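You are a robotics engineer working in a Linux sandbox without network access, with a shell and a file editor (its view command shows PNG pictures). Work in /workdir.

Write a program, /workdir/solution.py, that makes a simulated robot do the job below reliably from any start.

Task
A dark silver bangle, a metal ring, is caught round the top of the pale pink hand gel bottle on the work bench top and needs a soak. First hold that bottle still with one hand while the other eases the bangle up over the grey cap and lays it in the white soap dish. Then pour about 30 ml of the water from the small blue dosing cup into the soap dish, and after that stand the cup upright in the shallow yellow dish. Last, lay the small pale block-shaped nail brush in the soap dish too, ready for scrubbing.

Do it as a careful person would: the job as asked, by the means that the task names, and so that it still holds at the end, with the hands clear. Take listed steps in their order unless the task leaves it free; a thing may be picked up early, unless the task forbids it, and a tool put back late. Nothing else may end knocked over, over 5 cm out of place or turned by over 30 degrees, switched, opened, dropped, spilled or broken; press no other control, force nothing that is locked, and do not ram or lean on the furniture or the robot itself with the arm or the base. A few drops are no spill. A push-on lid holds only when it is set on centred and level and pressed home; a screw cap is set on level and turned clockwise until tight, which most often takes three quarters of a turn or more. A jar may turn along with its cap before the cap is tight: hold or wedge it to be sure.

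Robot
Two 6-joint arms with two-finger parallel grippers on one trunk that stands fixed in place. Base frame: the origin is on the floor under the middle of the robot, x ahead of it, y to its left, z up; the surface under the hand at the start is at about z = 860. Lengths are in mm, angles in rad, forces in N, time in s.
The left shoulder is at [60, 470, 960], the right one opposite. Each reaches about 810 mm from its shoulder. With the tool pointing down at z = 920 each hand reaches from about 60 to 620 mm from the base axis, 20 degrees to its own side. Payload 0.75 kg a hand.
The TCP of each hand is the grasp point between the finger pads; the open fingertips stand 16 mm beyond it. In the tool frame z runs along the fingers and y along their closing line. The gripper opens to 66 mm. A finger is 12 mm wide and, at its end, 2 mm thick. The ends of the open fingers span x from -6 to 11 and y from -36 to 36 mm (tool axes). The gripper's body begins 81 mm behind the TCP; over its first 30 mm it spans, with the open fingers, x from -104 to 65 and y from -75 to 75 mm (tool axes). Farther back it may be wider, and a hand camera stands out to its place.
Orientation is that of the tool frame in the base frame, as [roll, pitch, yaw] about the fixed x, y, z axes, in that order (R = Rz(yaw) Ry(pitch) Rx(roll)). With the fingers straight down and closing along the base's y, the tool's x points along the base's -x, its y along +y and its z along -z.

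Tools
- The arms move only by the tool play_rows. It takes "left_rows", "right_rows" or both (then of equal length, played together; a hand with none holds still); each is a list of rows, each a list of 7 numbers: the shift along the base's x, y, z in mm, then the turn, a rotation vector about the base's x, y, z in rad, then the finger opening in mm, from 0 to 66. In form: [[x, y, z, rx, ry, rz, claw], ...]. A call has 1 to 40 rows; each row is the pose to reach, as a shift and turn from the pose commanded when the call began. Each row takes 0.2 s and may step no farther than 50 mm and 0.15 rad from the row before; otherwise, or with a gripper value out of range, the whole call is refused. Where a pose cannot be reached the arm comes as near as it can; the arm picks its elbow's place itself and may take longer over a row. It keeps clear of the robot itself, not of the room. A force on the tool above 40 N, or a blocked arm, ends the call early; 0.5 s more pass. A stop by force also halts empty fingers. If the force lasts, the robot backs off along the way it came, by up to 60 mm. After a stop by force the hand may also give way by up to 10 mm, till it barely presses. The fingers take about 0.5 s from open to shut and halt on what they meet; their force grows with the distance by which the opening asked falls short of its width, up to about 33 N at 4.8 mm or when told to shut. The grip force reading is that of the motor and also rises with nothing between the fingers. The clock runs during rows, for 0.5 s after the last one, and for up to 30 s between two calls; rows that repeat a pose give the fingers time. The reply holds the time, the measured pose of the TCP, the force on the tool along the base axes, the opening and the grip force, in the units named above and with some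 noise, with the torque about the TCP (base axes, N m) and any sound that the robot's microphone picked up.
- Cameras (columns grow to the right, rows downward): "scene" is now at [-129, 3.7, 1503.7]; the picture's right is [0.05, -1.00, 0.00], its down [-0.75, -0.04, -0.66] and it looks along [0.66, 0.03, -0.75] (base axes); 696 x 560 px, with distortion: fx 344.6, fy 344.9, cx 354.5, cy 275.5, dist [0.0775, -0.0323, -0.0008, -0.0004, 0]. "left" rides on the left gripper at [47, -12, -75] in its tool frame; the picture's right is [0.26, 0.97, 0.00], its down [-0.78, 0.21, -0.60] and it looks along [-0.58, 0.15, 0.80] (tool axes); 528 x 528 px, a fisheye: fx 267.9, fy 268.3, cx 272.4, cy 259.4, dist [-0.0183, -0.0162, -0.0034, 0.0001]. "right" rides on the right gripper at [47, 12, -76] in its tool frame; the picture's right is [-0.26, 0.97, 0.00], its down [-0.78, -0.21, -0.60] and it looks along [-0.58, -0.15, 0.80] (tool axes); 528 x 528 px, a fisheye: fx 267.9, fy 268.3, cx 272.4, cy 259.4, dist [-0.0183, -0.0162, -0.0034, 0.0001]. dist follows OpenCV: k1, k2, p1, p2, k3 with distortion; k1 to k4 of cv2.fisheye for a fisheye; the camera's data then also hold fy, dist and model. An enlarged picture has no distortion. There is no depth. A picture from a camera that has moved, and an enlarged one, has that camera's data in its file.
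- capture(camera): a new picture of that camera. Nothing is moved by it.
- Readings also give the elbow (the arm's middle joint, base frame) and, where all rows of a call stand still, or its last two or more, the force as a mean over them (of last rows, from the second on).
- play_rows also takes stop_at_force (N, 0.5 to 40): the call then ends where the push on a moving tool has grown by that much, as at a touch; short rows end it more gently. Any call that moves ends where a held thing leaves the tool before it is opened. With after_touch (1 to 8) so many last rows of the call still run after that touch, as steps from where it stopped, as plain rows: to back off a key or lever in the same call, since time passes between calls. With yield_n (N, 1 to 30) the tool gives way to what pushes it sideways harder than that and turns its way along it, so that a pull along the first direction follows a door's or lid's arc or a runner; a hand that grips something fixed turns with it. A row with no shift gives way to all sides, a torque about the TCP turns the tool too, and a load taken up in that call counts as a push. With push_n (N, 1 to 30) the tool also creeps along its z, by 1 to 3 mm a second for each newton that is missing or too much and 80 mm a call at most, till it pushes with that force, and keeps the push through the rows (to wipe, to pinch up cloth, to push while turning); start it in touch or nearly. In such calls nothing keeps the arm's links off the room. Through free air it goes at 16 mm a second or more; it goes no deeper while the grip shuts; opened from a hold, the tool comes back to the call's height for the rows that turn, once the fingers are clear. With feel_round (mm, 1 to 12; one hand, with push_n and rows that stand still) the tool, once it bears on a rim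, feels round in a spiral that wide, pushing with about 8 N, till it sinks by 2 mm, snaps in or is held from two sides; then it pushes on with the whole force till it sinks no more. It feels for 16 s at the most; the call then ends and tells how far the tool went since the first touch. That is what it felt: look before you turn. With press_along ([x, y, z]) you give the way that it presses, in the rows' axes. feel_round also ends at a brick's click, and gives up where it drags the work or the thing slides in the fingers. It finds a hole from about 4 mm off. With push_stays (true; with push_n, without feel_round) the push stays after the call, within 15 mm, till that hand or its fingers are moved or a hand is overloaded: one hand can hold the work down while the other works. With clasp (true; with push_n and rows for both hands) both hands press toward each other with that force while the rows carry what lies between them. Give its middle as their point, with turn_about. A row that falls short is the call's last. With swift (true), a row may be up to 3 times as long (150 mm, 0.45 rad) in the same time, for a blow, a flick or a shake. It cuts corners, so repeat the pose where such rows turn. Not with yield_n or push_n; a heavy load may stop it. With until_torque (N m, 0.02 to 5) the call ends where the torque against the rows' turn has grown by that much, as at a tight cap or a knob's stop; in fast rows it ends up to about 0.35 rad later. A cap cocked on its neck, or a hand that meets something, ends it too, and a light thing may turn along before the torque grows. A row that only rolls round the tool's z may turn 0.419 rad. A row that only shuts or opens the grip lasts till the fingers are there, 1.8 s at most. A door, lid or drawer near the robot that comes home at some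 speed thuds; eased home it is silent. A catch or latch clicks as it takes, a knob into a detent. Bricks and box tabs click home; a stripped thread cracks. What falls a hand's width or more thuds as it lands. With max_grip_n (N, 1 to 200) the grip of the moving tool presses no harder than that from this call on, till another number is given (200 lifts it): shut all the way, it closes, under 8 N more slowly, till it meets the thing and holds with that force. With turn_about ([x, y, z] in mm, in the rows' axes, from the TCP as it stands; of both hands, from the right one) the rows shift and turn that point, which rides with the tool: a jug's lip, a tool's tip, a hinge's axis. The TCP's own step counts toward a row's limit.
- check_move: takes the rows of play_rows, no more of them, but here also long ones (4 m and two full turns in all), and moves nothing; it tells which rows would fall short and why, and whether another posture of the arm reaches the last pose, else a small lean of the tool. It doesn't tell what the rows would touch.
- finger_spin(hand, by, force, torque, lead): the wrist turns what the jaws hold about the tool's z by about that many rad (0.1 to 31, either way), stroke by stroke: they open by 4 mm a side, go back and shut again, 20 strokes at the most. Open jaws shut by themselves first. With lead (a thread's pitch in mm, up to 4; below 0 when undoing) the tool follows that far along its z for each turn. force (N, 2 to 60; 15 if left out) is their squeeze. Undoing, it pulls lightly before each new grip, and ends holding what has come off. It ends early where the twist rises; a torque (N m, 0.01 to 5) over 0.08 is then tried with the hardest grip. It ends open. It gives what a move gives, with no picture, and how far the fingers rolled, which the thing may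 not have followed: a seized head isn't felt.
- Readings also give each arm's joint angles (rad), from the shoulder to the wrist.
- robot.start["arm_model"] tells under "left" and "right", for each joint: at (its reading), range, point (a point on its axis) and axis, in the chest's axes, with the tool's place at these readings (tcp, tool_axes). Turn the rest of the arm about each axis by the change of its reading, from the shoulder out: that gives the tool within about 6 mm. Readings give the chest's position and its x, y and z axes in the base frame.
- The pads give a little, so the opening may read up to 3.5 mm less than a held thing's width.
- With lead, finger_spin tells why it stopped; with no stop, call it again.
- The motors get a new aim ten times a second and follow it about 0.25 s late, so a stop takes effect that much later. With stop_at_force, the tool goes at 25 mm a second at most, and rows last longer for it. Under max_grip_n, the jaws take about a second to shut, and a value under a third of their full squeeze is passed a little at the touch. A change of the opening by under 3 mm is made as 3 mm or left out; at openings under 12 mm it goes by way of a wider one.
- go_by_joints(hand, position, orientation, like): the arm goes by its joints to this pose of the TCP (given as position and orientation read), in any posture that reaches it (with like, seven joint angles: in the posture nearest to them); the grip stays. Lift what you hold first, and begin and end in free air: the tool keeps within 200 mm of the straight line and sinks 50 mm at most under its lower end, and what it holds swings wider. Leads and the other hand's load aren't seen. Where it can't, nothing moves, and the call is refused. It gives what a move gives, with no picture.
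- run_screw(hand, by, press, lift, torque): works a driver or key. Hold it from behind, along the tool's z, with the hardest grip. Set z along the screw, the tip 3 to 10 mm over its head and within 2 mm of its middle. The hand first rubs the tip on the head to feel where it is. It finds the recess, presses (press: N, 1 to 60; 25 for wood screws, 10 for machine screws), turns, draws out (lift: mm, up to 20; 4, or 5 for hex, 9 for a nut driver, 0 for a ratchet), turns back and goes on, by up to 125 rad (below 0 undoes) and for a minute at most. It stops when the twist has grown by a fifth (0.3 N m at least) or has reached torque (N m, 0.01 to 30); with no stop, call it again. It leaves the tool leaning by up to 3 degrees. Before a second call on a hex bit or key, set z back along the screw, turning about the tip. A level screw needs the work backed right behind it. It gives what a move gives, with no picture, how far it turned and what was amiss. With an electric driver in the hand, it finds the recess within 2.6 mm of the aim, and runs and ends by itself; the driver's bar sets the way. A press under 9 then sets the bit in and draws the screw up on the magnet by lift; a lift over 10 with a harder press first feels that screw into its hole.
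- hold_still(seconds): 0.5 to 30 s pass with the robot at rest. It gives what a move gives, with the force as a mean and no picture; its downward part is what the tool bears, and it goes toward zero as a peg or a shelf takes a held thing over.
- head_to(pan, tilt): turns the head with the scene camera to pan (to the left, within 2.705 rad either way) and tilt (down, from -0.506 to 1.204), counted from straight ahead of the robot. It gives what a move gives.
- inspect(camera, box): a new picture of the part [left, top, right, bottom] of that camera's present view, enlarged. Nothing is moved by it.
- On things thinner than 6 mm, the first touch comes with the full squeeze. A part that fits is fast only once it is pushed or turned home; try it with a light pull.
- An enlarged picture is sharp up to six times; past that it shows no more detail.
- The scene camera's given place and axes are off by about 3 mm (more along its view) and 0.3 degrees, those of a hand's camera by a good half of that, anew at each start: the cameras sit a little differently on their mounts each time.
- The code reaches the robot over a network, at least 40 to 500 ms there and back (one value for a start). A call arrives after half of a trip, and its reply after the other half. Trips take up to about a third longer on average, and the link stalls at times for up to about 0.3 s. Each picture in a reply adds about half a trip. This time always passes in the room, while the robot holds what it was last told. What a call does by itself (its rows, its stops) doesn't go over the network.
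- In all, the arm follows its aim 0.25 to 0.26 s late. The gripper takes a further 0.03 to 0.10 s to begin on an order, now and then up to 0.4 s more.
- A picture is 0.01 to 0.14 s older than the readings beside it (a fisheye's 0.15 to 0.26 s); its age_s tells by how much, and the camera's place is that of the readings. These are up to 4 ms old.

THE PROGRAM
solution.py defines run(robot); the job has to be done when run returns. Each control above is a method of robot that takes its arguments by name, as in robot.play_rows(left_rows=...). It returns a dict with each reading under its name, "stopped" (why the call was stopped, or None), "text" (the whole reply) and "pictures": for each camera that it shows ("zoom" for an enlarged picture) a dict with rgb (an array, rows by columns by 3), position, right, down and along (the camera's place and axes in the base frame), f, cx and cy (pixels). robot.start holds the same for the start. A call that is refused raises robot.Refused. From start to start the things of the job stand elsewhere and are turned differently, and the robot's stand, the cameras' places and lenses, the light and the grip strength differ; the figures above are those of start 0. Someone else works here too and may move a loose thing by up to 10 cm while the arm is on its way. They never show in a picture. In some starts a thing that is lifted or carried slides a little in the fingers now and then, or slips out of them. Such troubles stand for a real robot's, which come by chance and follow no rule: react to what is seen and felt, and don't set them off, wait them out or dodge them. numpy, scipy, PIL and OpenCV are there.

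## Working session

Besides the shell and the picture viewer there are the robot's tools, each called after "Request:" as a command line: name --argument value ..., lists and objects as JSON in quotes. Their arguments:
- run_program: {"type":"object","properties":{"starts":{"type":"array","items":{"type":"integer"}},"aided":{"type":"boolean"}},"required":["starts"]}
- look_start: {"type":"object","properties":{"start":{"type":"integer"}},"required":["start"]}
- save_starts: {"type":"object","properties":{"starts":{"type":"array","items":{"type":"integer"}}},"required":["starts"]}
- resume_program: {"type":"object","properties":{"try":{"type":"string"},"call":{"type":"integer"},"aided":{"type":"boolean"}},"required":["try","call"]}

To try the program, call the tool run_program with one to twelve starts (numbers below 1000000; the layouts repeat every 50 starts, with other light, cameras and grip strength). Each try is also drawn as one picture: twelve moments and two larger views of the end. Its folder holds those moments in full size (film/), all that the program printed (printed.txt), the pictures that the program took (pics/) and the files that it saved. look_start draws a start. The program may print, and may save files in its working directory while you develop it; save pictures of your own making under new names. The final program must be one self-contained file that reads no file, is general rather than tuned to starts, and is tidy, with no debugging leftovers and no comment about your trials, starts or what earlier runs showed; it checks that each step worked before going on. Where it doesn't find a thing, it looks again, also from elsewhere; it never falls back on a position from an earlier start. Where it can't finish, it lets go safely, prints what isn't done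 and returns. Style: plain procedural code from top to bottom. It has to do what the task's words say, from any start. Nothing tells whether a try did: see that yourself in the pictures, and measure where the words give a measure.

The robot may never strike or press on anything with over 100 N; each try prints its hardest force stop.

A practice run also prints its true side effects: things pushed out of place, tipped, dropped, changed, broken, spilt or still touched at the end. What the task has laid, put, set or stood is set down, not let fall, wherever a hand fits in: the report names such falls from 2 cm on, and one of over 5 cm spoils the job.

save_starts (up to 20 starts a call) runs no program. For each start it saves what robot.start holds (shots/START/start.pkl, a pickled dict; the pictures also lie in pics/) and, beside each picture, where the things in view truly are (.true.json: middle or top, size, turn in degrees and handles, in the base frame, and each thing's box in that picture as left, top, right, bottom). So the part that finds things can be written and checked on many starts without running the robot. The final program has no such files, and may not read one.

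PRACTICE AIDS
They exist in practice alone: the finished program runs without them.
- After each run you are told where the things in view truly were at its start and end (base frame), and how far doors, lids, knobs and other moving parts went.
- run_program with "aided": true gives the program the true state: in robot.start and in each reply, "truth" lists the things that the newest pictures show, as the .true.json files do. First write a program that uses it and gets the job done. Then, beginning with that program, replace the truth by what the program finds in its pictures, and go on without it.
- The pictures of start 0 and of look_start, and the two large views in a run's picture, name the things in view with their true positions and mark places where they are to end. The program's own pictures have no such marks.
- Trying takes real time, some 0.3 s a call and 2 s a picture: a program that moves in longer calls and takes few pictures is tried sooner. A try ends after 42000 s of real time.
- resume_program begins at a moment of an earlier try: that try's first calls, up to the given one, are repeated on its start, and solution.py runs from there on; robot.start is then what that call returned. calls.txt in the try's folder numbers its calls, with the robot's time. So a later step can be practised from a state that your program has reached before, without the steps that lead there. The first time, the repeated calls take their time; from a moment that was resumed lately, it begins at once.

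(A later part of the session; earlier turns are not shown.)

View /workdir/view/ends.png

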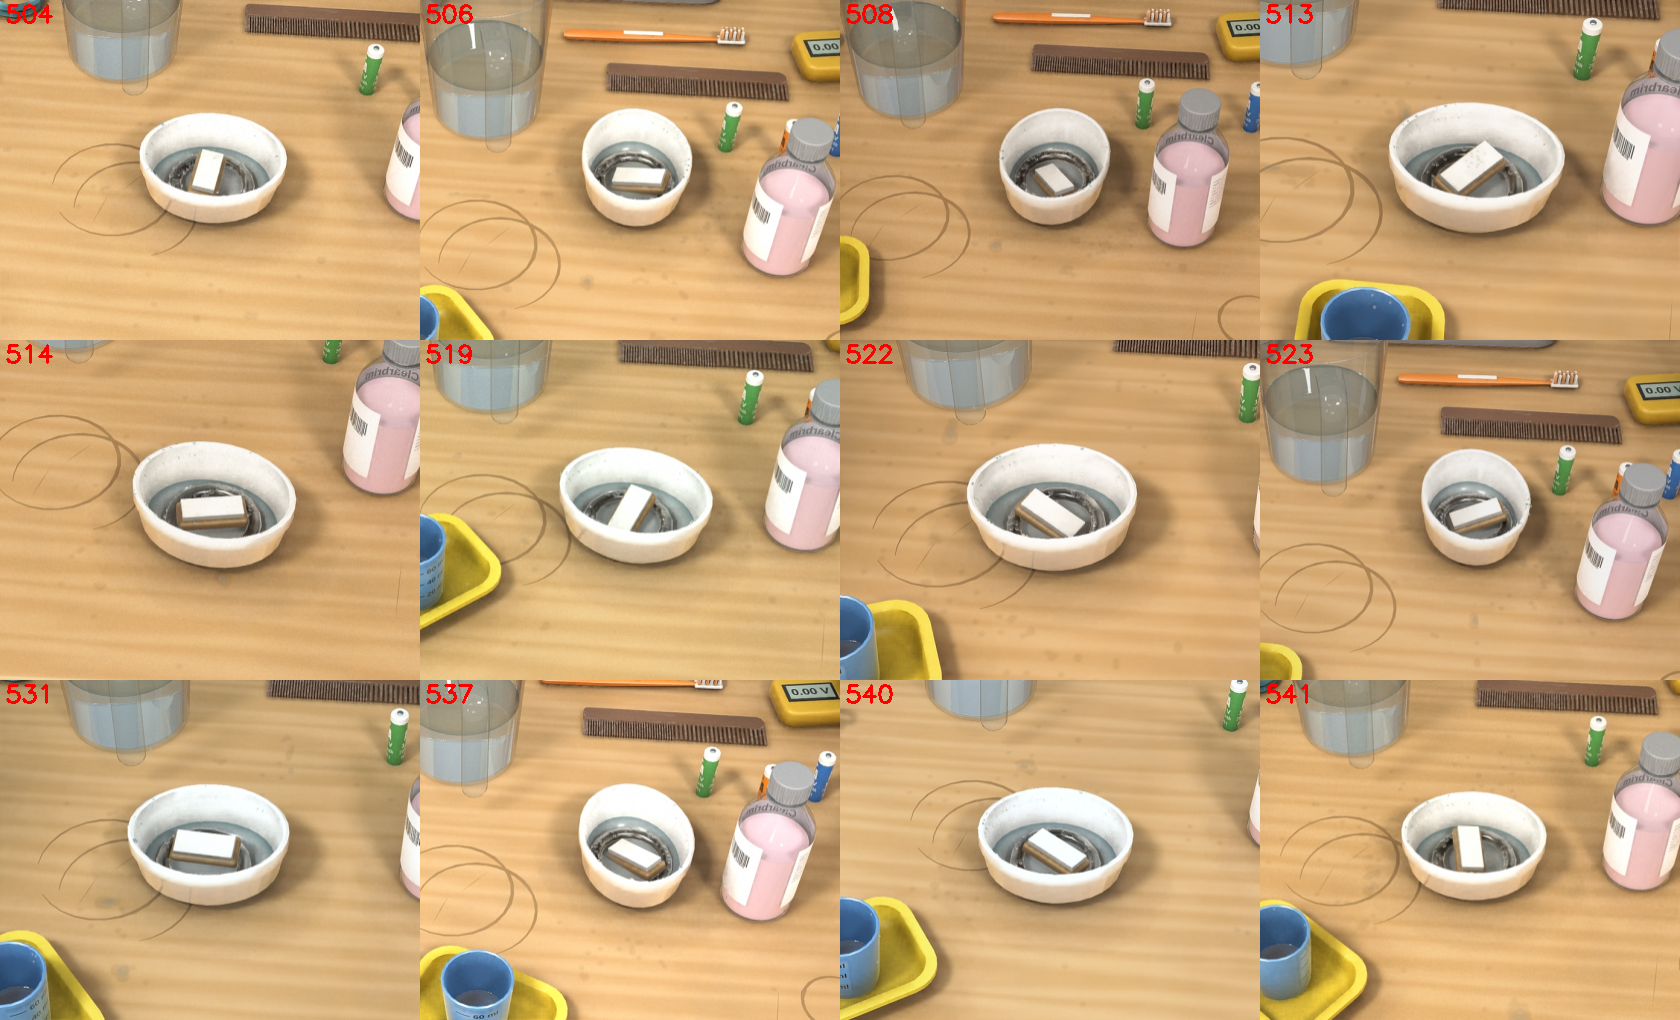

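```bash
cd /workdir; python - <<'EOF'
import cv2, numpy as np
d='runs/026_start522/pics/'
def crop(n):
    im=cv2.imread(d+n)[200:370,230:440]; return cv2.resize(im,(630,510),interpolation=cv2.INTER_CUBIC)
def whole(n): return cv2.resize(cv2.imread(d+n),(630,630))
a=np.hstack([crop('113_scene.png'),crop('126_scene.png')]); b=np.hstack([whole('117_left.png'),whole('120_left.png')])
cv2.imwrite('view/a.png',np.vstack([a,b]))
EOF
```

```text
(no output)
```

View /workdir/view/a.png

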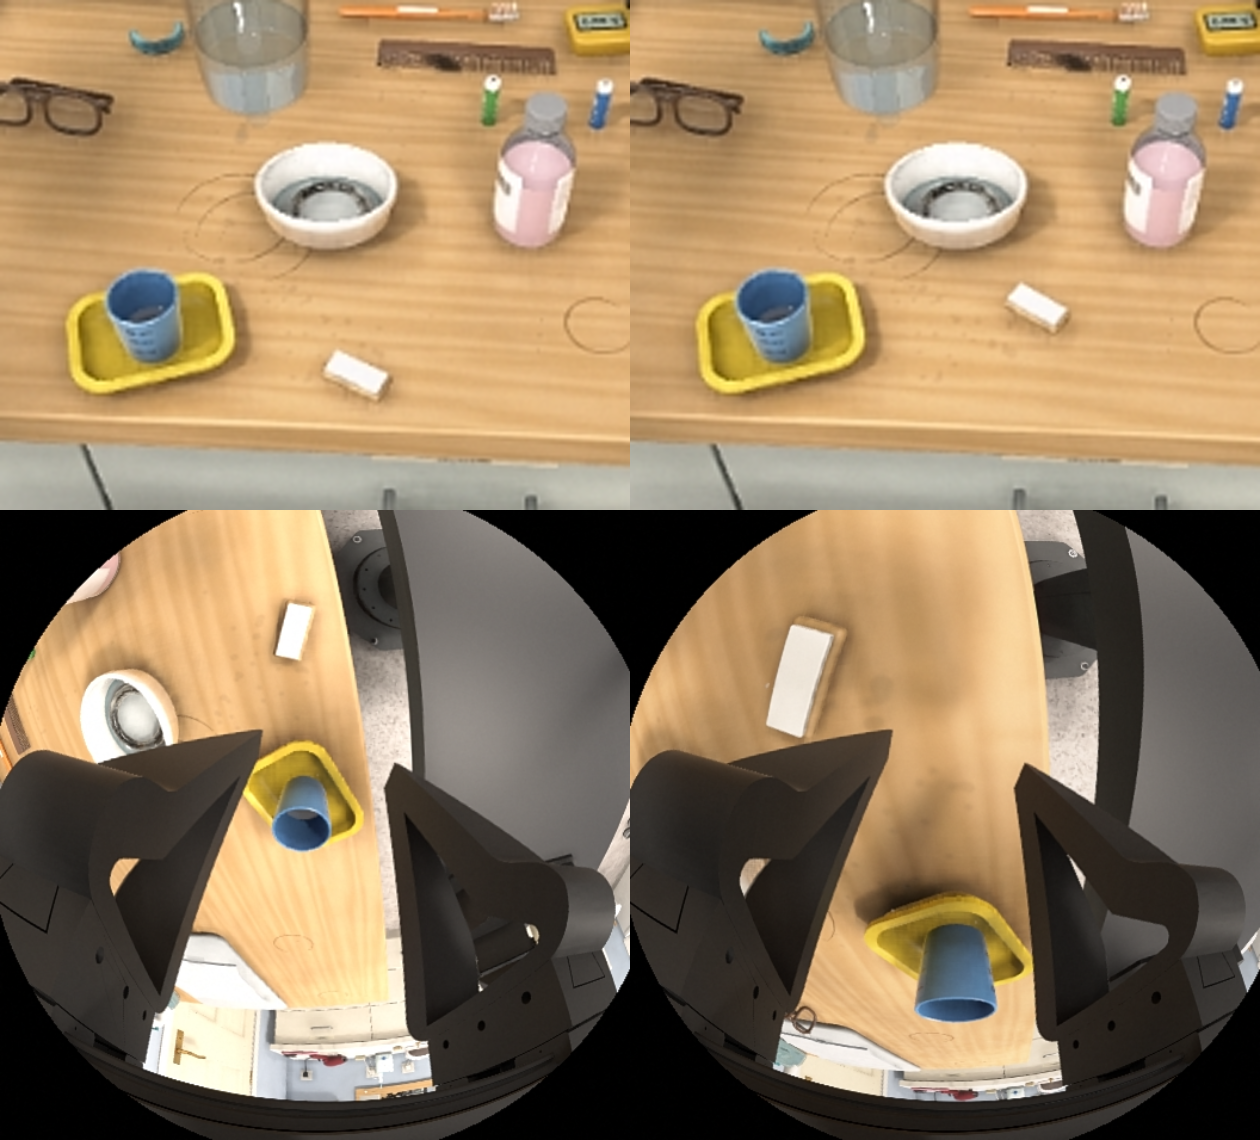

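Request:
run_program --starts '[600,601,603,607,609,615,617,620,621,626,628,630]' --aided false

```text
start 600: the program ran to its end; ended at 260 s after 115 calls; force stops 0; side effects: none; picture: runs/027_start600/film.png
truly, at the start (base frame, mm): hand gel bottle middle [440.0, -150.0, 926.0], turned 90.0 degrees; silver bangle middle [440.0, -150.0, 955.0], turned 90.0 degrees; soap dish top [391.0, 39.0, 865.0], turned -10.0 degrees; dosing cup middle [464.0, 169.0, 888.0], turned -3.0 degrees; soap dish middle [391.0, 39.0, 883.0], turned -10.0 degrees; coin dish top [331.0, 188.0, 863.0], turned -151.0 degrees; nail brush middle [325.0, -62.0, 866.0], turned -158.0 degrees; hand gel bottle cap middle [440.0, -150.0, 988.0], turned 90.0 degrees; coin dish middle [331.0, 188.0, 870.0], turned -151.0 degrees; rechargeable battery middle [550.0, -170.0, 885.0], turned 90.0 degrees; rechargeable battery middle [570.0, -120.0, 885.0], turned 90.0 degrees; rechargeable battery middle [570.0, -220.0, 885.0], turned 90.0 degrees; rechargeable battery middle [550.0, -270.0, 885.0], turned 90.0 degrees; measuring jug middle [600.0, 100.0, 932.0], turned -170.0 degrees; folded glasses middle [560.0, 290.0, 881.0], turned -98.0 degrees; rechargeable battery middle [570.0, -320.0, 885.0], turned 90.0 degrees
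truly, at the end (base frame, mm): hand gel bottle middle [442.0, -148.0, 927.0], turned 90.0 degrees; silver bangle middle [393.0, 37.0, 872.0], turned 130.0 degrees; soap dish top [391.0, 39.0, 865.0], turned -10.0 degrees; dosing cup middle [330.0, 188.0, 892.0], turned -3.0 degrees; soap dish middle [391.0, 39.0, 883.0], turned -10.0 degrees; coin dish top [331.0, 188.0, 863.0], turned -151.0 degrees; nail brush middle [390.0, 36.0, 878.0], turned -141.0 degrees; alarm test button middle [603.0, -412.0, 937.0], slid to -0.0 (shut 0.0, open 3.0); refill pot middle [580.0, -560.0, 900.0], turned 90.0 degrees; hand gel bottle cap middle [442.0, -148.0, 989.0], turned 90.0 degrees; coin dish middle [331.0, 188.0, 870.0], turned -151.0 degrees; alarm battery cover middle [657.0, -489.0, 965.0], turned to 165.0 degrees (shut 0.0, open 165.0); folded glasses middle [560.0, 290.0, 881.0], turned -98.0 degrees; carbon monoxide alarm middle [601.0, -431.0, 899.0], turned -100.0 degrees; travel pot middle [560.0, -645.0, 892.0], turned 90.0 degrees; rechargeable battery middle [570.0, -320.0, 885.0], turned 90.0 degrees
truly, parts that move: alarm test button slides from 0 (shut) to 3 (open) mm: -0 at the start, -0 to -0 on the way, -0 at the end; alarm battery cover turns from 0 (shut) to 165 (open) degrees: 165 at the start, 165 to 165 on the way, 165 at the end; dental drawer slides from 0 (shut) to 350 (open) mm: 0 at the start, 0 to 0 on the way, 0 at the end; ultrasonic start button slides from 0 (shut) to 3 (open) mm: -0 at the start, -0 to -0 on the way, -0 at the end; ultrasonic cleaner lid turns from 0 (shut) to 105 (open) degrees: -0 at the start, -0 to -0 on the way, -0 at the end
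Done, with 30 ml poured.

start 601: the program ran to its end; ended at 276 s after 116 calls; force stops 0; side effects: none; picture: runs/027_start601/film.png
truly, at the start (base frame, mm): hand gel bottle middle [490.0, -150.0, 926.0], turned 90.0 degrees; silver bangle middle [490.0, -150.0, 955.0], turned 90.0 degrees; soap dish top [490.0, 20.0, 865.0], turned 90.0 degrees; dosing cup middle [465.0, 212.0, 888.0], turned -172.0 degrees; soap dish middle [490.0, 20.0, 883.0], turned 90.0 degrees; coin dish top [366.0, 61.0, 863.0], turned 174.0 degrees; nail brush middle [348.0, -123.0, 866.0], turned 25.0 degrees; hand gel bottle cap middle [490.0, -150.0, 988.0], turned 90.0 degrees; coin dish middle [366.0, 61.0, 870.0], turned 174.0 degrees; rechargeable battery middle [600.0, -170.0, 885.0], turned 90.0 degrees; rechargeable battery middle [600.0, -270.0, 885.0], turned 90.0 degrees; rechargeable battery middle [620.0, -120.0, 885.0], turned 90.0 degrees; rechargeable battery middle [620.0, -220.0, 885.0], turned 90.0 degrees; rechargeable battery middle [620.0, -320.0, 885.0], turned 90.0 degrees; measuring jug middle [650.0, 100.0, 932.0], turned -170.0 degrees; folded glasses middle [610.0, 290.0, 881.0], turned -98.0 degrees
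truly, at the end (base frame, mm): hand gel bottle middle [492.0, -149.0, 927.0], turned 90.0 degrees; silver bangle middle [490.0, 21.0, 872.0], turned 92.0 degrees; soap dish top [490.0, 20.0, 865.0], turned 90.0 degrees; dosing cup middle [367.0, 61.0, 892.0], turned 166.0 degrees; soap dish middle [490.0, 20.0, 883.0], turned 90.0 degrees; coin dish top [366.0, 61.0, 863.0], turned 174.0 degrees; nail brush middle [486.0, 15.0, 877.0], turned 52.0 degrees; hand gel bottle cap middle [492.0, -149.0, 989.0], turned 90.0 degrees; alarm test button middle [653.0, -412.0, 937.0], slid to -0.0 (shut 0.0, open 3.0); refill pot middle [630.0, -560.0, 900.0], turned 90.0 degrees
truly, parts that move: alarm test button slides from 0 (shut) to 3 (open) mm: -0 at the start, -0 to -0 on the way, -0 at the end; alarm battery cover turns from 0 (shut) to 165 (open) degrees: 165 at the start, 165 to 165 on the way, 165 at the end; dental drawer slides from 0 (shut) to 350 (open) mm: 0 at the start, 0 to 0 on the way, 0 at the end; tester contact slides from 0 (shut) to 2 (open) mm: -0 at the start, -0 to -0 on the way, -0 at the end; ultrasonic start button slides from 0 (shut) to 3 (open) mm: -0 at the start, -0 to -0 on the way, -0 at the end; pegs drawer slides from 0 (shut) to 350 (open) mm: 0 at the start, 0 to 0 on the way, 0 at the end
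Done, with 29 ml poured.

start 603: the program ran to its end; ended at 263 s after 121 calls; force stops 0; side effects: none; picture: runs/027_start603/film.png
truly, at the start (base frame, mm): hand gel bottle middle [490.0, -150.0, 926.0], turned 90.0 degrees; silver bangle middle [490.0, -150.0, 955.0], turned 90.0 degrees; soap dish top [490.0, 20.0, 865.0], turned 90.0 degrees; dosing cup middle [520.0, 252.0, 888.0], turned 25.0 degrees; soap dish middle [490.0, 20.0, 883.0], turned 90.0 degrees; coin dish top [377.0, 95.0, 863.0], turned -71.0 degrees; nail brush middle [392.0, -164.0, 866.0], turned 80.0 degrees; coin dish middle [377.0, 95.0, 870.0], turned -71.0 degrees; soda cup middle [620.0, -740.0, 900.0], turned 90.0 degrees; travel pot middle [610.0, -645.0, 892.0], turned 90.0 degrees; hand gel bottle cap middle [490.0, -150.0, 988.0], turned 90.0 degrees; refill pot middle [630.0, -560.0, 900.0], turned 90.0 degrees; measuring jug middle [650.0, 100.0, 932.0], turned -170.0 degrees; folded glasses middle [610.0, 290.0, 881.0], turned -98.0 degrees; kitchen scale middle [655.0, -920.0, 869.0], turned 0.0 degrees
truly, at the end (base frame, mm): hand gel bottle middle [493.0, -149.0, 927.0], turned 90.0 degrees; soap dish top [490.0, 20.0, 865.0], turned 90.0 degrees; dosing cup middle [377.0, 95.0, 892.0], turned -50.0 degrees; soap dish middle [490.0, 20.0, 883.0], turned 90.0 degrees; coin dish top [377.0, 95.0, 863.0], turned -71.0 degrees; nail brush middle [487.0, 14.0, 877.0], turned 57.0 degrees; hand gel bottle cap middle [493.0, -149.0, 989.0], turned 90.0 degrees; alarm test button middle [653.0, -412.0, 937.0], slid to -0.0 (shut 0.0, open 3.0); refill pot middle [630.0, -560.0, 900.0], turned 90.0 degrees; travel pot middle [610.0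, -645.0, 892.0], turned 90.0 degrees; folded glasses middle [610.0, 290.0, 881.0], turned -98.0 degrees; carbon monoxide alarm middle [651.0, -431.0, 899.0], turned -100.0 degrees
truly, parts that move: alarm test button slides from 0 (shut) to 3 (open) mm: -0 at the start, -0 to -0 on the way, -0 at the end; alarm battery cover turns from 0 (shut) to 165 (open) degrees: 165 at the start, 165 to 165 on the way, 165 at the end; dental drawer slides from 0 (shut) to 350 (open) mm: 0 at the start, 0 to 0 on the way, 0 at the end; tester contact slides from 0 (shut) to 2 (open) mm: -0 at the start, -0 to -0 on the way, -0 at the end; ultrasonic start button slides from 0 (shut) to 3 (open) mm: -0 at the start, -0 to -0 on the way, -0 at the end; ultrasonic cleaner lid turns from 0 (shut) to 105 (open) degrees: -0 at the start, -0 to -0 on the way, -0 at the end; pegs drawer slides from 0 (shut) to 350 (open) mm: 0 at the start, 0 to 0 on the way, 0 at the end
Done, with 30 ml poured.

start 607: the program ran to its end; ended at 289 s after 116 calls; force stops 0; side effects: none; picture: runs/027_start607/film.png
truly, at the start (base frame, mm): hand gel bottle middle [440.0, -150.0, 926.0], turned 90.0 degrees; silver bangle middle [440.0, -150.0, 955.0], turned 90.0 degrees; soap dish top [440.0, 20.0, 865.0], turned 90.0 degrees; dosing cup middle [428.0, 256.0, 888.0], turned 141.0 degrees; soap dish middle [440.0, 20.0, 883.0], turned 90.0 degrees; coin dish top [306.0, 191.0, 863.0], turned 18.0 degrees; nail brush middle [279.0, -91.0, 866.0], turned 157.0 degrees; hand gel bottle cap middle [440.0, -150.0, 988.0], turned 90.0 degrees; coin dish middle [306.0, 191.0, 870.0], turned 18.0 degrees; folded glasses middle [560.0, 290.0, 881.0], turned -98.0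 degrees; measuring jug middle [600.0, 100.0, 932.0], turned -170.0 degrees; rechargeable battery middle [570.0, -120.0, 885.0], turned 90.0 degrees; rechargeable battery middle [570.0, -220.0, 885.0], turned 90.0 degrees; rechargeable battery middle [550.0, -270.0, 885.0], turned 90.0 degrees; gum shield middle [663.0, 206.0, 867.0], turned 110.0 degrees; rechargeable battery middle [570.0, -320.0, 885.0], turned 90.0 degrees
truly, at the end (base frame, mm): hand gel bottle middle [441.0, -148.0, 927.0], turned 90.0 degrees; silver bangle middle [440.0, 20.0, 872.0], turned 77.0 degrees; soap dish top [440.0, 20.0, 865.0], turned 90.0 degrees; dosing cup middle [306.0, 191.0, 892.0], turned 114.0 degrees; soap dish middle [440.0, 20.0, 883.0], turned 90.0 degrees; coin dish top [306.0, 191.0, 863.0], turned 18.0 degrees; nail brush middle [440.0, 21.0, 883.0], turned 159.0 degrees; alarm test button middle [603.0, -412.0, 937.0], slid to -0.0 (shut 0.0, open 3.0); hand gel bottle cap middle [441.0, -148.0, 989.0], turned 90.0 degrees; refill pot middle [580.0, -560.0, 900.0], turned 90.0 degrees; carbon monoxide alarm middle [602.0, -430.0, 899.0], turned -100.0 degrees; alarm battery cover middle [657.0, -488.0, 965.0], turned to 165.0 degrees (shut 0.0, open 165.0); travel pot middle [560.0, -645.0, 892.0], turned 90.0 degrees; coin dish middle [306.0, 191.0, 870.0], turned 18.0 degrees; rechargeable battery middle [570.0, -320.0, 885.0], turned 90.0 degrees; rechargeable battery middle [550.0, -270.0, 885.0], turned 90.0 degrees
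truly, parts that move: alarm test button slides from 0 (shut) to 3 (open) mm: -0 at the start, -0 to -0 on the way, -0 at the end; alarm battery cover turns from 0 (shut) to 165 (open) degrees: 165 at the start, 165 to 165 on the way, 165 at the end; tester probe arm turns from 0 (shut) to 105 (open) degrees: 100 at the start, 100 to 100 on the way, 100 at the end; tester contact slides from 0 (shut) to 2 (open) mm: -0 at the start, -0 to -0 on the way, -0 at the end; dental drawer slides from 0 (shut) to 350 (open) mm: 0 at the start, 0 to 0 on the way, 0 at the end; alarm battery contact slides from 0 (shut) to 2 (open) mm: -0 at the start, -0 to -0 on the way, -0 at the end; pegs drawer slides from 0 (shut) to 350 (open) mm: 0 at the start, 0 to 0 on the way, 0 at the end; ultrasonic start button slides from 0 (shut) to 3 (open) mm: -0 at the start, -0 to -0 on the way, -0 at the end
Done, with 29 ml poured.

start 609: the program ran to its end; ended at 327 s after 135 calls; force stops 0; side effects: none; picture: runs/027_start609/film.png
truly, at the start (base frame, mm): hand gel bottle middle [440.0, -200.0, 926.0], turned 90.0 degrees; silver bangle middle [440.0, -200.0, 955.0], turned 90.0 degrees; soap dish top [424.0, -61.0, 865.0], turned -95.0 degrees; dosing cup middle [431.0, 178.0, 888.0], turned 113.0 degrees; soap dish middle [424.0, -61.0, 883.0], turned -95.0 degrees; coin dish top [321.0, 123.0, 863.0], turned 16.0 degrees; nail brush middle [310.0, -103.0, 866.0], turned -34.0 degrees; hand gel bottle cap middle [440.0, -200.0, 988.0], turned 90.0 degrees; coin dish middle [321.0, 123.0, 870.0], turned 16.0 degrees; measuring jug middle [600.0, 50.0, 932.0], turned -170.0 degrees; rechargeable battery middle [550.0, -220.0, 885.0], turned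 90.0 degrees; rechargeable battery middle [570.0, -170.0, 885.0], turned 90.0 degrees; folded glasses middle [560.0, 240.0, 881.0], turned -98.0 degrees; rechargeable battery middle [570.0, -270.0, 885.0], turned 90.0 degrees; rechargeable battery middle [550.0, -320.0, 885.0], turned 90.0 degrees
truly, at the end (base frame, mm): hand gel bottle middle [441.0, -199.0, 927.0], turned 90.0 degrees; soap dish top [423.0, -60.0, 865.0], turned -95.0 degrees; dosing cup middle [321.0, 124.0, 892.0], turned 98.0 degrees; soap dish middle [423.0, -60.0, 883.0], turned -95.0 degrees; coin dish top [321.0, 123.0, 863.0], turned 16.0 degrees; nail brush middle [422.0, -60.0, 883.0], turned -11.0 degrees; hand gel bottle cap middle [441.0, -199.0, 989.0], turned 90.0 degrees; alarm test button middle [603.0, -462.0, 937.0], slid to -0.0 (shut 0.0, open 3.0); rechargeable battery middle [570.0, -370.0, 885.0], turned 90.0 degrees; carbon monoxide alarm middle [601.0, -481.0, 899.0], turned -100.0 degrees; rechargeable battery middle [550.0, -320.0, 885.0], turned 90.0 degrees; refill pot middle [580.0, -610.0, 900.0], turned 90.0 degrees; alarm battery cover middle [657.0, -539.0, 965.0], turned to 165.0 degrees (shut 0.0, open 165.0); travel pot middle [560.0, -695.0, 892.0], turned 90.0 degrees; rechargeable battery middle [570.0, -270.0, 885.0], turned 90.0 degrees; folded glasses middle [560.0, 240.0, 881.0], turned -98.0 degrees
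truly, parts that move: alarm test button slides from 0 (shut) to 3 (open) mm: -0 at the start, -0 to -0 on the way, -0 at the end; alarm battery cover turns from 0 (shut) to 165 (open) degrees: 165 at the start, 165 to 165 on the way, 165 at the end; dental drawer slides from 0 (shut) to 350 (open) mm: 0 at the start, 0 to 0 on the way, 0 at the end; ultrasonic start button slides from 0 (shut) to 3 (open) mm: -0 at the start, -0 to -0 on the way, -0 at the end; pegs drawer slides from 0 (shut) to 350 (open) mm: 0 at the start, 0 to 0 on the way, 0 at the end; tester probe arm turns from 0 (shut) to 105 (open) degrees: 100 at the start, 100 to 100 on the way, 100 at the end
Setback: the right hand does not see the brush where it was
Done, with 31 ml poured.

start 615: the program ran to its end; ended at 259 s after 115 calls; force stops 0; side effects: none; picture: runs/027_start615/film.png
truly, at the start (base frame, mm): hand gel bottle middle [440.0, -200.0, 926.0], turned 90.0 degrees; silver bangle middle [440.0, -200.0, 955.0], turned 90.0 degrees; soap dish top [440.0, -30.0, 865.0], turned 90.0 degrees; dosing cup middle [454.0, 223.0, 888.0], turned -149.0 degrees; soap dish middle [440.0, -30.0, 883.0], turned 90.0 degrees; coin dish top [306.0, 5.0, 863.0], turned -148.0 degrees; nail brush middle [301.0, -163.0, 866.0], turned -90.0 degrees; hand gel bottle cap middle [440.0, -200.0, 988.0], turned 90.0 degrees; coin dish middle [306.0, 5.0, 870.0], turned -148.0 degrees; rechargeable battery middle [550.0, -220.0, 885.0], turned 90.0 degrees; rechargeable battery middle [570.0, -170.0, 885.0], turned 90.0 degrees; rechargeable battery middle [570.0, -270.0, 885.0], turned 90.0 degrees; rechargeable battery middle [550.0, -320.0, 885.0], turned 90.0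 degrees; measuring jug middle [600.0, 50.0, 932.0], turned -170.0 degrees; folded glasses middle [560.0, 240.0, 881.0], turned -98.0 degrees; rechargeable battery middle [570.0, -370.0, 885.0], turned 90.0 degrees
truly, at the end (base frame, mm): hand gel bottle middle [443.0, -199.0, 927.0], turned 90.0 degrees; silver bangle middle [440.0, -30.0, 872.0], turned 92.0 degrees; soap dish top [440.0, -30.0, 865.0], turned 90.0 degrees; dosing cup middle [305.0, 7.0, 892.0], turned 132.0 degrees; soap dish middle [440.0, -30.0, 883.0], turned 90.0 degrees; coin dish top [306.0, 5.0, 863.0], turned -148.0 degrees; nail brush middle [442.0, -33.0, 877.0], turned -59.0 degrees; hand gel bottle cap middle [443.0, -199.0, 989.0], turned 90.0 degrees; alarm test button middle [603.0, -462.0, 937.0], slid to -0.0 (shut 0.0, open 3.0); rechargeable battery middle [570.0, -370.0, 885.0], turned 90.0 degrees; carbon monoxide alarm middle [601.0, -481.0, 899.0], turned -100.0 degrees; rechargeable battery middle [550.0, -320.0, 885.0], turned 90.0 degrees; refill pot middle [580.0, -610.0, 900.0], turned 90.0 degrees; alarm battery cover middle [657.0, -539.0, 965.0], turned to 165.0 degrees (shut 0.0, open 165.0); travel pot middle [560.0, -695.0, 892.0], turned 90.0 degrees; rechargeable battery middle [570.0, -270.0, 885.0], turned 90.0 degrees
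truly, parts that move: alarm test button slides from 0 (shut) to 3 (open) mm: -0 at the start, -0 to -0 on the way, -0 at the end; alarm battery cover turns from 0 (shut) to 165 (open) degrees: 165 at the start, 165 to 165 on the way, 165 at the end; dental drawer slides from 0 (shut) to 350 (open) mm: 0 at the start, 0 to 0 on the way, 0 at the end; ultrasonic start button slides from 0 (shut) to 3 (open) mm: -0 at the start, -0 to -0 on the way, -0 at the end; pegs drawer slides from 0 (shut) to 350 (open) mm: 0 at the start, 0 to 0 on the way, 0 at the end; ultrasonic cleaner lid turns from 0 (shut) to 105 (open) degrees: -0 at the start, -0 to -0 on the way, -0 at the end
Done, with 30 ml poured.

start 617: the program ran to its end; ended at 348 s after 164 calls; force stops 0; side effects: dosecup tipped; spilled 9 ml or g; soapdish was pushed out of place; dosecup was dropped, not set down; something was spilt; picture: runs/027_start617/film.png
truly, at the start (base frame, mm): hand gel bottle middle [440.0, -150.0, 926.0], turned 90.0 degrees; silver bangle middle [440.0, -150.0, 955.0], turned 90.0 degrees; soap dish top [435.0, -17.0, 865.0], turned -91.0 degrees; dosing cup middle [456.0, 197.0, 888.0], turned 26.0 degrees; soap dish middle [435.0, -17.0, 883.0], turned -91.0 degrees; coin dish top [322.0, 81.0, 863.0], turned -98.0 degrees; nail brush middle [337.0, -113.0, 866.0], turned -26.0 degrees; hand gel bottle cap middle [440.0, -150.0, 988.0], turned 90.0 degrees; coin dish middle [322.0, 81.0, 870.0], turned -98.0 degrees; rechargeable battery middle [550.0, -170.0, 885.0], turned 90.0 degrees; rechargeable battery middle [550.0, -270.0, 885.0], turned 90.0 degrees; rechargeable battery middle [570.0, -220.0, 885.0], turned 90.0 degrees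; rechargeable battery middle [570.0, -120.0, 885.0], turned 90.0 degrees; rechargeable battery middle [570.0, -320.0, 885.0], turned 90.0 degrees; measuring jug middle [600.0, 100.0, 932.0], turned -170.0 degrees; folded glasses middle [560.0, 290.0, 881.0], turned -98.0 degrees
truly, at the end (base frame, mm): hand gel bottle middle [441.0, -148.0, 927.0], turned 90.0 degrees; silver bangle middle [400.0, -29.0, 872.0], turned 97.0 degrees; soap dish top [400.0, -26.0, 865.0], turned -53.0 degrees; dosing cup middle [418.0, 73.0, 884.0], turned -107.0 degrees; soap dish middle [400.0, -26.0, 883.0], turned -53.0 degrees; coin dish top [322.0, 81.0, 863.0], turned -98.0 degrees; nail brush middle [337.0, -113.0, 866.0], turned -26.0 degrees; alarm test button middle [603.0, -412.0, 937.0], slid to -0.0 (shut 0.0, open 3.0); refill pot middle [580.0, -560.0, 900.0], turned 90.0 degrees; hand gel bottle cap middle [441.0, -148.0, 989.0], turned 90.0 degrees; carbon monoxide alarm middle [601.0, -431.0, 899.0], turned -100.0 degrees; alarm battery cover middle [657.0, -489.0, 965.0], turned to 165.0 degrees (shut 0.0, open 165.0); travel pot middle [560.0, -645.0, 892.0], turned 90.0 degrees; rechargeable battery middle [570.0, -320.0, 885.0], turned 90.0 degrees; folded glasses middle [560.0, 290.0, 881.0], turned -98.0 degrees; rechargeable battery middle [550.0, -270.0, 885.0], turned 90.0 degrees
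truly, parts that move: alarm test button slides from 0 (shut) to 3 (open) mm: -0 at the start, -0 to -0 on the way, -0 at the end; alarm battery cover turns from 0 (shut) to 165 (open) degrees: 165 at the start, 165 to 165 on the way, 165 at the end; dental drawer slides from 0 (shut) to 350 (open) mm: 0 at the start, 0 to 0 on the way, 0 at the end; alarm battery contact slides from 0 (shut) to 2 (open) mm: -0 at the start, -0 to -0 on the way, -0 at the end; ultrasonic start button slides from 0 (shut) to 3 (open) mm: -0 at the start, -0 to -0 on the way, -0 at the end; pegs drawer slides from 0 (shut) to 350 (open) mm: 0 at the start, 0 to 0 on the way, 0 at the end
Setback: the left arm was stopped: stopped in row 10 (left hand): the held thing left the tool; the commanded pose is now the measured one
Setback: the cup has slipped out of the fingers
Setback: the cup is not found
Setback: the cup is not found
Setback: the cup is not found
Not done: pouring the water; standing the cup in the yellow dish; laying the brush in the soap dish

start 620: the program ran to its end; ended at 288 s after 115 calls; force stops 0; side effects: none; picture: runs/027_start620/film.png
truly, at the start (base frame, mm): hand gel bottle middle [440.0, -100.0, 926.0], turned 90.0 degrees; silver bangle middle [440.0, -100.0, 955.0], turned 90.0 degrees; soap dish top [426.0, 73.0, 865.0], turned -10.0 degrees; dosing cup middle [357.0, 309.0, 888.0], turned 66.0 degrees; soap dish middle [426.0, 73.0, 883.0], turned -10.0 degrees; coin dish top [440.0, 198.0, 863.0], turned -90.0 degrees; nail brush middle [261.0, -58.0, 866.0], turned -117.0 degrees; hand gel bottle cap middle [440.0, -100.0, 988.0], turned 90.0 degrees; coin dish middle [440.0, 198.0, 870.0], turned -90.0 degrees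; measuring jug middle [600.0, 150.0, 932.0], turned -170.0 degrees; rechargeable battery middle [570.0, -70.0, 885.0], turned 90.0 degrees; folded glasses middle [560.0, 340.0, 881.0], turned -98.0 degrees; rechargeable battery middle [570.0, -170.0, 885.0], turned 90.0 degrees; rechargeable battery middle [550.0, -220.0, 885.0], turned 90.0 degrees; rechargeable battery middle [570.0, -270.0, 885.0], turned 90.0 degrees; gum shield middle [663.0, 256.0, 867.0], turned 110.0 degrees
truly, at the end (base frame, mm): hand gel bottle middle [443.0, -99.0, 927.0], turned 90.0 degrees; silver bangle middle [427.0, 73.0, 872.0], turned 106.0 degrees; soap dish top [426.0, 73.0, 865.0], turned -10.0 degrees; dosing cup middle [439.0, 198.0, 892.0], turned 71.0 degrees; soap dish middle [426.0, 73.0, 883.0], turned -10.0 degrees; coin dish top [440.0, 198.0, 863.0], turned -90.0 degrees; nail brush middle [429.0, 71.0, 883.0], turned -106.0 degrees; refill pot middle [580.0, -510.0, 900.0], turned 90.0 degrees; alarm test button middle [603.0, -362.0, 937.0], slid to -0.0 (shut 0.0, open 3.0); travel pot middle [560.0, -595.0, 892.0], turned 90.0 degrees; folded glasses middle [560.0, 340.0, 881.0], turned -98.0 degrees; alarm battery cover middle [657.0, -439.0, 965.0], turned to 165.0 degrees (shut 0.0, open 165.0); carbon monoxide alarm middle [601.0, -381.0, 899.0], turned -100.0 degrees; coin dish middle [440.0, 198.0, 870.0], turned -90.0 degrees; hand gel bottle cap middle [443.0, -99.0, 989.0], turned 90.0 degrees; soda cup middle [570.0, -690.0, 900.0], turned 90.0 degrees
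truly, parts that move: alarm test button slides from 0 (shut) to 3 (open) mm: -0 at the start, -0 to -0 on the way, -0 at the end; alarm battery cover turns from 0 (shut) to 165 (open) degrees: 165 at the start, 165 to 165 on the way, 165 at the end; tester probe arm turns from 0 (shut) to 105 (open) degrees: 100 at the start, 100 to 100 on the way, 100 at the end; dental drawer slides from 0 (shut) to 350 (open) mm: 0 at the start, 0 to 0 on the way, 0 at the end; tester contact slides from 0 (shut) to 2 (open) mm: -0 at the start, -0 to -0 on the way, -0 at the end; pegs drawer slides from 0 (shut) to 350 (open) mm: 0 at the start, 0 to 0 on the way, 0 at the end; ultrasonic start button slides from 0 (shut) to 3 (open) mm: -0 at the start, -0 to -0 on the way, -0 at the end
Done, with 31 ml poured.

start 621: the program ran to its end; ended at 290 s after 116 calls; force stops 0; side effects: none; picture: runs/027_start621/film.png
truly, at the start (base frame, mm): hand gel bottle middle [490.0, -150.0, 926.0], turned 90.0 degrees; silver bangle middle [490.0, -150.0, 955.0], turned 90.0 degrees; soap dish top [435.0, -14.0, 865.0], turned 165.0 degrees; dosing cup middle [457.0, 255.0, 888.0], turned 36.0 degrees; soap dish middle [435.0, -14.0, 883.0], turned 165.0 degrees; coin dish top [406.0, 120.0, 863.0], turned 2.0 degrees; nail brush middle [429.0, -170.0, 866.0], turned 87.0 degrees; hand gel bottle cap middle [490.0, -150.0, 988.0], turned 90.0 degrees; coin dish middle [406.0, 120.0, 870.0], turned 2.0 degrees; rechargeable battery middle [620.0, -120.0, 885.0], turned 90.0 degrees; measuring jug middle [650.0, 100.0, 932.0], turned -170.0 degrees; rechargeable battery middle [600.0, -270.0, 885.0], turned 90.0 degrees; rechargeable battery middle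 [620.0, -220.0, 885.0], turned 90.0 degrees
truly, at the end (base frame, mm): hand gel bottle middle [492.0, -149.0, 927.0], turned 90.0 degrees; silver bangle middle [436.0, -13.0, 872.0], turned 120.0 degrees; soap dish top [435.0, -14.0, 865.0], turned 165.0 degrees; dosing cup middle [402.0, 125.0, 892.0], turned 18.0 degrees; soap dish middle [435.0, -14.0, 883.0], turned 165.0 degrees; coin dish top [406.0, 120.0, 863.0], turned 2.0 degrees; nail brush middle [435.0, -20.0, 877.0], turned 74.0 degrees; hand gel bottle cap middle [492.0, -149.0, 989.0], turned 90.0 degrees; alarm test button middle [653.0, -412.0, 937.0], slid to -0.0 (shut 0.0, open 3.0); refill pot middle [630.0, -560.0, 900.0], turned 90.0 degrees; carbon monoxide alarm middle [651.0, -431.0, 899.0], turned -100.0 degrees; travel pot middle [610.0, -645.0, 892.0], turned 90.0 degrees
truly, parts that move: alarm test button slides from 0 (shut) to 3 (open) mm: -0 at the start, -0 to -0 on the way, -0 at the end; alarm battery cover turns from 0 (shut) to 165 (open) degrees: 165 at the start, 165 to 165 on the way, 165 at the end; dental drawer slides from 0 (shut) to 350 (open) mm: 0 at the start, 0 to 0 on the way, 0 at the end; ultrasonic start button slides from 0 (shut) to 3 (open) mm: -0 at the start, -0 to -0 on the way, -0 at the end; pegs drawer slides from 0 (shut) to 350 (open) mm: 0 at the start, 0 to 0 on the way, 0 at the end; ultrasonic cleaner lid turns from 0 (shut) to 105 (open) degrees: -0 at the start, -0 to -0 on the way, -0 at the end
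Done, with 29 ml poured.

start 626: the program ran to its end; ended at 289 s after 117 calls; force stops 0; side effects: none; picture: runs/027_start626/film.png
truly, at the start (base frame, mm): hand gel bottle middle [490.0, -100.0, 926.0], turned 90.0 degrees; silver bangle middle [490.0, -100.0, 955.0], turned 90.0 degrees; soap dish top [483.0, 49.0, 865.0], turned -1.0 degrees; dosing cup middle [436.0, 265.0, 888.0], turned -179.0 degrees; soap dish middle [483.0, 49.0, 883.0], turned -1.0 degrees; coin dish top [367.0, 155.0, 863.0], turned -87.0 degrees; nail brush middle [339.0, -115.0, 866.0], turned -50.0 degrees; coin dish middle [367.0, 155.0, 870.0], turned -87.0 degrees; soda cup middle [620.0, -690.0, 900.0], turned 90.0 degrees; hand gel bottle cap middle [490.0, -100.0, 988.0], turned 90.0 degrees; travel pot middle [610.0, -595.0, 892.0], turned 90.0 degrees; measuring jug middle [650.0, 150.0, 932.0], turned -170.0 degrees; folded glasses middle [610.0, 340.0, 881.0], turned -98.0 degrees; refill pot middle [630.0, -510.0, 900.0], turned 90.0 degrees; kitchen scale middle [655.0, -870.0, 869.0], turned 0.0 degrees
truly, at the end (base frame, mm): hand gel bottle middle [491.0, -98.0, 927.0], turned 90.0 degrees; silver bangle middle [484.0, 50.0, 872.0], turned 135.0 degrees; soap dish top [483.0, 49.0, 865.0], turned -1.0 degrees; dosing cup middle [365.0, 156.0, 892.0], turned 165.0 degrees; soap dish middle [483.0, 49.0, 883.0], turned -1.0 degrees; coin dish top [367.0, 155.0, 863.0], turned -87.0 degrees; nail brush middle [482.0, 47.0, 883.0], turned -45.0 degrees; refill pot middle [630.0, -510.0, 900.0], turned 90.0 degrees; travel pot middle [610.0, -595.0, 892.0], turned 90.0 degrees; alarm test button middle [653.0, -362.0, 937.0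], slid to -0.0 (shut 0.0, open 3.0); folded glasses middle [610.0, 340.0, 881.0], turned -98.0 degrees; coin dish middle [367.0, 155.0, 870.0], turned -87.0 degrees
truly, parts that move: alarm test button slides from 0 (shut) to 3 (open) mm: -0 at the start, -0 to -0 on the way, -0 at the end; alarm battery cover turns from 0 (shut) to 165 (open) degrees: 165 at the start, 165 to 165 on the way, 165 at the end; dental drawer slides from 0 (shut) to 350 (open) mm: 0 at the start, 0 to 0 on the way, 0 at the end; tester contact slides from 0 (shut) to 2 (open) mm: -0 at the start, -0 to -0 on the way, -0 at the end; pegs drawer slides from 0 (shut) to 350 (open) mm: 0 at the start, 0 to 0 on the way, 0 at the end; ultrasonic start button slides from 0 (shut) to 3 (open) mm: -0 at the start, -0 to -0 on the way, -0 at the end
Done, with 28 ml poured.

start 628: the program ran to its end; ended at 256 s after 116 calls; force stops 0; side effects: none; picture: runs/027_start628/film.png
truly, at the start (base frame, mm): hand gel bottle middle [440.0, -100.0, 926.0], turned 90.0 degrees; silver bangle middle [440.0, -100.0, 955.0], turned 90.0 degrees; soap dish top [488.0, 7.0, 865.0], turned -4.0 degrees; dosing cup middle [397.0, 232.0, 888.0], turned 93.0 degrees; soap dish middle [488.0, 7.0, 883.0], turned -4.0 degrees; coin dish top [291.0, 278.0, 863.0], turned -155.0 degrees; nail brush middle [305.0, -84.0, 866.0], turned -11.0 degrees; hand gel bottle cap middle [440.0, -100.0, 988.0], turned 90.0 degrees; coin dish middle [291.0, 278.0, 870.0], turned -155.0 degrees; measuring jug middle [600.0, 150.0, 932.0], turned -170.0 degrees; rechargeable battery middle [570.0, -70.0, 885.0], turned 90.0 degrees; folded glasses middle [560.0, 340.0, 881.0], turned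 -98.0 degrees; rechargeable battery middle [570.0, -170.0, 885.0], turned 90.0 degrees; rechargeable battery middle [550.0, -220.0, 885.0], turned 90.0 degrees; rechargeable battery middle [570.0, -270.0, 885.0], turned 90.0 degrees; gum shield middle [663.0, 256.0, 867.0], turned 110.0 degrees
truly, at the end (base frame, mm): hand gel bottle middle [443.0, -100.0, 927.0], turned 90.0 degrees; silver bangle middle [488.0, 9.0, 872.0], turned 92.0 degrees; soap dish top [487.0, 9.0, 865.0], turned -5.0 degrees; dosing cup middle [291.0, 277.0, 892.0], turned 89.0 degrees; soap dish middle [487.0, 9.0, 883.0], turned -5.0 degrees; coin dish top [291.0, 278.0, 863.0], turned -155.0 degrees; nail brush middle [496.0, 6.0, 877.0], turned -4.0 degrees; coin dish middle [291.0, 278.0, 870.0], turned -155.0 degrees; refill pot middle [580.0, -510.0, 900.0], turned 90.0 degrees; alarm test button middle [603.0, -362.0, 937.0], slid to -0.0 (shut 0.0, open 3.0); travel pot middle [560.0, -595.0, 892.0], turned 90.0 degrees; folded glasses middle [560.0, 340.0, 881.0], turned -98.0 degrees; alarm battery cover middle [657.0, -439.0, 965.0], turned to 165.0 degrees (shut 0.0, open 165.0); alarm battery contact middle [650.0, -431.0, 949.0], slid to -0.0 (shut 0.0, open 2.0); carbon monoxide alarm middle [601.0, -381.0, 899.0], turned -100.0 degrees; soda cup middle [570.0, -690.0, 900.0], turned 90.0 degrees
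truly, parts that move: alarm test button slides from 0 (shut) to 3 (open) mm: -0 at the start, -0 to -0 on the way, -0 at the end; alarm battery cover turns from 0 (shut) to 165 (open) degrees: 165 at the start, 165 to 165 on the way, 165 at the end; dental drawer slides from 0 (shut) to 350 (open) mm: 0 at the start, 0 to 0 on the way, 0 at the end; tester contact slides from 0 (shut) to 2 (open) mm: -0 at the start, -0 to -0 on the way, -0 at the end; ultrasonic start button slides from 0 (shut) to 3 (open) mm: -0 at the start, -0 to -0 on the way, -0 at the end; pegs drawer slides from 0 (shut) to 350 (open) mm: 0 at the start, 0 to 0 on the way, 0 at the end; steriliser button slides from 0 (shut) to 3 (open) mm: -0 at the start, -0 to -0 on the way, -0 at the end; alarm battery contact slides from 0 (shut) to 2 (open) mm: -0 at the start, -0 to -0 on the way, -0 at the end
Done, with 30 ml poured.

start 630: the program ran to its end; ended at 251 s after 117 calls; force stops 0; side effects: none; picture: runs/027_start630/film.png
truly, at the start (base frame, mm): hand gel bottle middle [390.0, -200.0, 926.0], turned 90.0 degrees; silver bangle middle [390.0, -200.0, 955.0], turned 90.0 degrees; soap dish top [382.0, -83.0, 865.0], turned 77.0 degrees; dosing cup middle [351.0, 189.0, 888.0], turned 105.0 degrees; soap dish middle [382.0, -83.0, 883.0], turned 77.0 degrees; coin dish top [266.0, 62.0, 863.0], turned 9.0 degrees; nail brush middle [239.0, -89.0, 866.0], turned 11.0 degrees; hand gel bottle cap middle [390.0, -200.0, 988.0], turned 90.0 degrees; coin dish middle [266.0, 62.0, 870.0], turned 9.0 degrees; rechargeable battery middle [500.0, -220.0, 885.0], turned 90.0 degrees; rechargeable battery middle [520.0, -170.0, 885.0], turned 90.0 degrees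; rechargeable battery middle [520.0, -270.0, 885.0], turned 90.0 degrees; rechargeable battery middle [500.0, -320.0, 885.0], turned 90.0 degrees; measuring jug middle [550.0, 50.0, 932.0], turned -170.0 degrees; folded glasses middle [510.0, 240.0, 881.0], turned -98.0 degrees; rechargeable battery middle [520.0, -370.0, 885.0], turned 90.0 degrees
truly, at the end (base frame, mm): hand gel bottle middle [392.0, -199.0, 927.0], turned 90.0 degrees; silver bangle middle [381.0, -83.0, 872.0], turned 79.0 degrees; soap dish top [382.0, -83.0, 865.0], turned 77.0 degrees; dosing cup middle [267.0, 62.0, 892.0], turned 90.0 degrees; soap dish middle [382.0, -83.0, 883.0], turned 77.0 degrees; coin dish top [266.0, 62.0, 863.0], turned 9.0 degrees; nail brush middle [383.0, -84.0, 883.0], turned 5.0 degrees; alarm test button middle [553.0, -462.0, 937.0], slid to -0.0 (shut 0.0, open 3.0); hand gel bottle cap middle [392.0, -199.0, 989.0], turned 90.0 degrees; carbon monoxide alarm middle [551.0, -481.0, 899.0], turned -100.0 degrees; alarm battery cover middle [607.0, -539.0, 965.0], turned to 165.0 degrees (shut 0.0, open 165.0); rechargeable battery middle [520.0, -370.0, 885.0], turned 90.0 degrees; rechargeable battery middle [500.0, -320.0, 885.0], turned 90.0 degrees; refill pot middle [530.0, -610.0, 900.0], turned 90.0 degrees; travel pot middle [510.0, -695.0, 892.0], turned 90.0 degrees; rechargeable battery middle [520.0, -270.0, 885.0], turned 90.0 degrees
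truly, parts that move: alarm test button slides from 0 (shut) to 3 (open) mm: -0 at the start, -0 to -0 on the way, -0 at the end; alarm battery cover turns from 0 (shut) to 165 (open) degrees: 165 at the start, 165 to 165 on the way, 165 at the end; dental drawer slides from 0 (shut) to 350 (open) mm: 0 at the start, 0 to 0 on the way, 0 at the end; pegs drawer slides from 0 (shut) to 350 (open) mm: 0 at the start, 0 to 0 on the way, 0 at the end; ultrasonic start button slides from 0 (shut) to 3 (open) mm: -0 at the start, -0 to -0 on the way, -0 at the end
Done, with 29 ml poured.
```

```bash
cd /workdir; sed -n 44,95p runs/027_start617/calls.txt | tr '\n' ';'; echo; ls runs/027_start617/pics | grep -v json | tr '\n' ' '; ls runs/027_start617/film
```

```text
44 101.2 s capture;45 101.6 s inspect;46 103.8 s inspect;47 105.3 s inspect;48 106.7 s inspect;49 107.0 s capture;50 107.5 s inspect;51 109.5 s inspect;52 111.2 s inspect;53 113.3 s inspect;54 114.6 s inspect;55 118.5 s play_rows;56 118.5 s capture;57 123.0 s play_rows;58 123.1 s capture;59 125.9 s play_rows;60 125.9 s capture;61 128.8 s play_rows;62 131.0 s play_rows;63 133.3 s play_rows;64 133.3 s capture;65 138.3 s play_rows;66 141.8 s play_rows;67 141.9 s capture;68 146.9 s play_rows;69 147.0 s capture;70 154.0 s play_rows;71 161.6 s play_rows;72 166.8 s play_rows;73 168.8 s play_rows;74 172.7 s play_rows;75 178.2 s play_rows;76 181.4 s play_rows;77 181.5 s capture;78 181.9 s inspect;79 183.9 s inspect;80 185.4 s inspect;81 187.4 s inspect;82 189.3 s inspect;83 191.2 s capture;84 191.7 s inspect;85 193.8 s inspect;86 195.5 s inspect;87 197.3 s inspect;88 199.5 s inspect;89 204.4 s play_rows;90 204.5 s capture;91 207.0 s play_rows;92 207.1 s capture;93 213.3 s play_rows;94 213.4 s capture;95 222.2 s play_rows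;
000_left.png 000_right.png 000_scene.png 005_scene.png 006_zoom.png 007_zoom.png 008_zoom.png 009_zoom.png 010_zoom.png 012_zoom.png 015_right.png 018_right.png 021_right.png 027_left.png 030_left.png 032_left.png 040_left.png 043_left.png 059_scene.png 060_zoom.png 061_zoom.png 062_zoom.png 063_zoom.png 065_scene.png 066_zoom.png 067_zoom.png 068_zoom.png 069_zoom.png 071_zoom.png 073_left.png 076_left.png 078_left.png 083_left.png 087_left.png 090_left.png 100_scene.png 101_zoom.png 102_zoom.png 103_zoom.png 104_zoom.png 105_zoom.png 106_scene.png 107_zoom.png 108_zoom.png 109_zoom.png 110_zoom.png 111_zoom.png 114_left.png 116_left.png 118_left.png 121_left.png 124_right.png 126_right.png 128_right.png 131_right.png 133_scene.png 134_zoom.png 135_zoom.png 136_zoom.png 137_zoom.png 138_scene.png 139_zoom.png 140_zoom.png 141_zoom.png 142_zoom.png 143_zoom.png 145_left.png 148_left.png 150_left.png 152_left.png 156_right.png 158_right.png 160_right.png 162_right.png 165_scene.png 166_zoom.png 167_zoom.png 168_zoom.png 169_zoom.png 170_scene.png 171_zoom.png 172_zoom.png 173_zoom.png 174_zoom.png 175_zoom.png 177_left.png 179_left.png 182_left.png 184_left.png 187_right.png 189_right.png 192_right.png 194_right.png 00_0s.png
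01_22s.png
02_40s.png
03_67s.png
04_95s.png
05_107s.png
06_131s.png
07_173s.png
08_222s.png
09_262s.png
10_293s.png
11_348s.png
```

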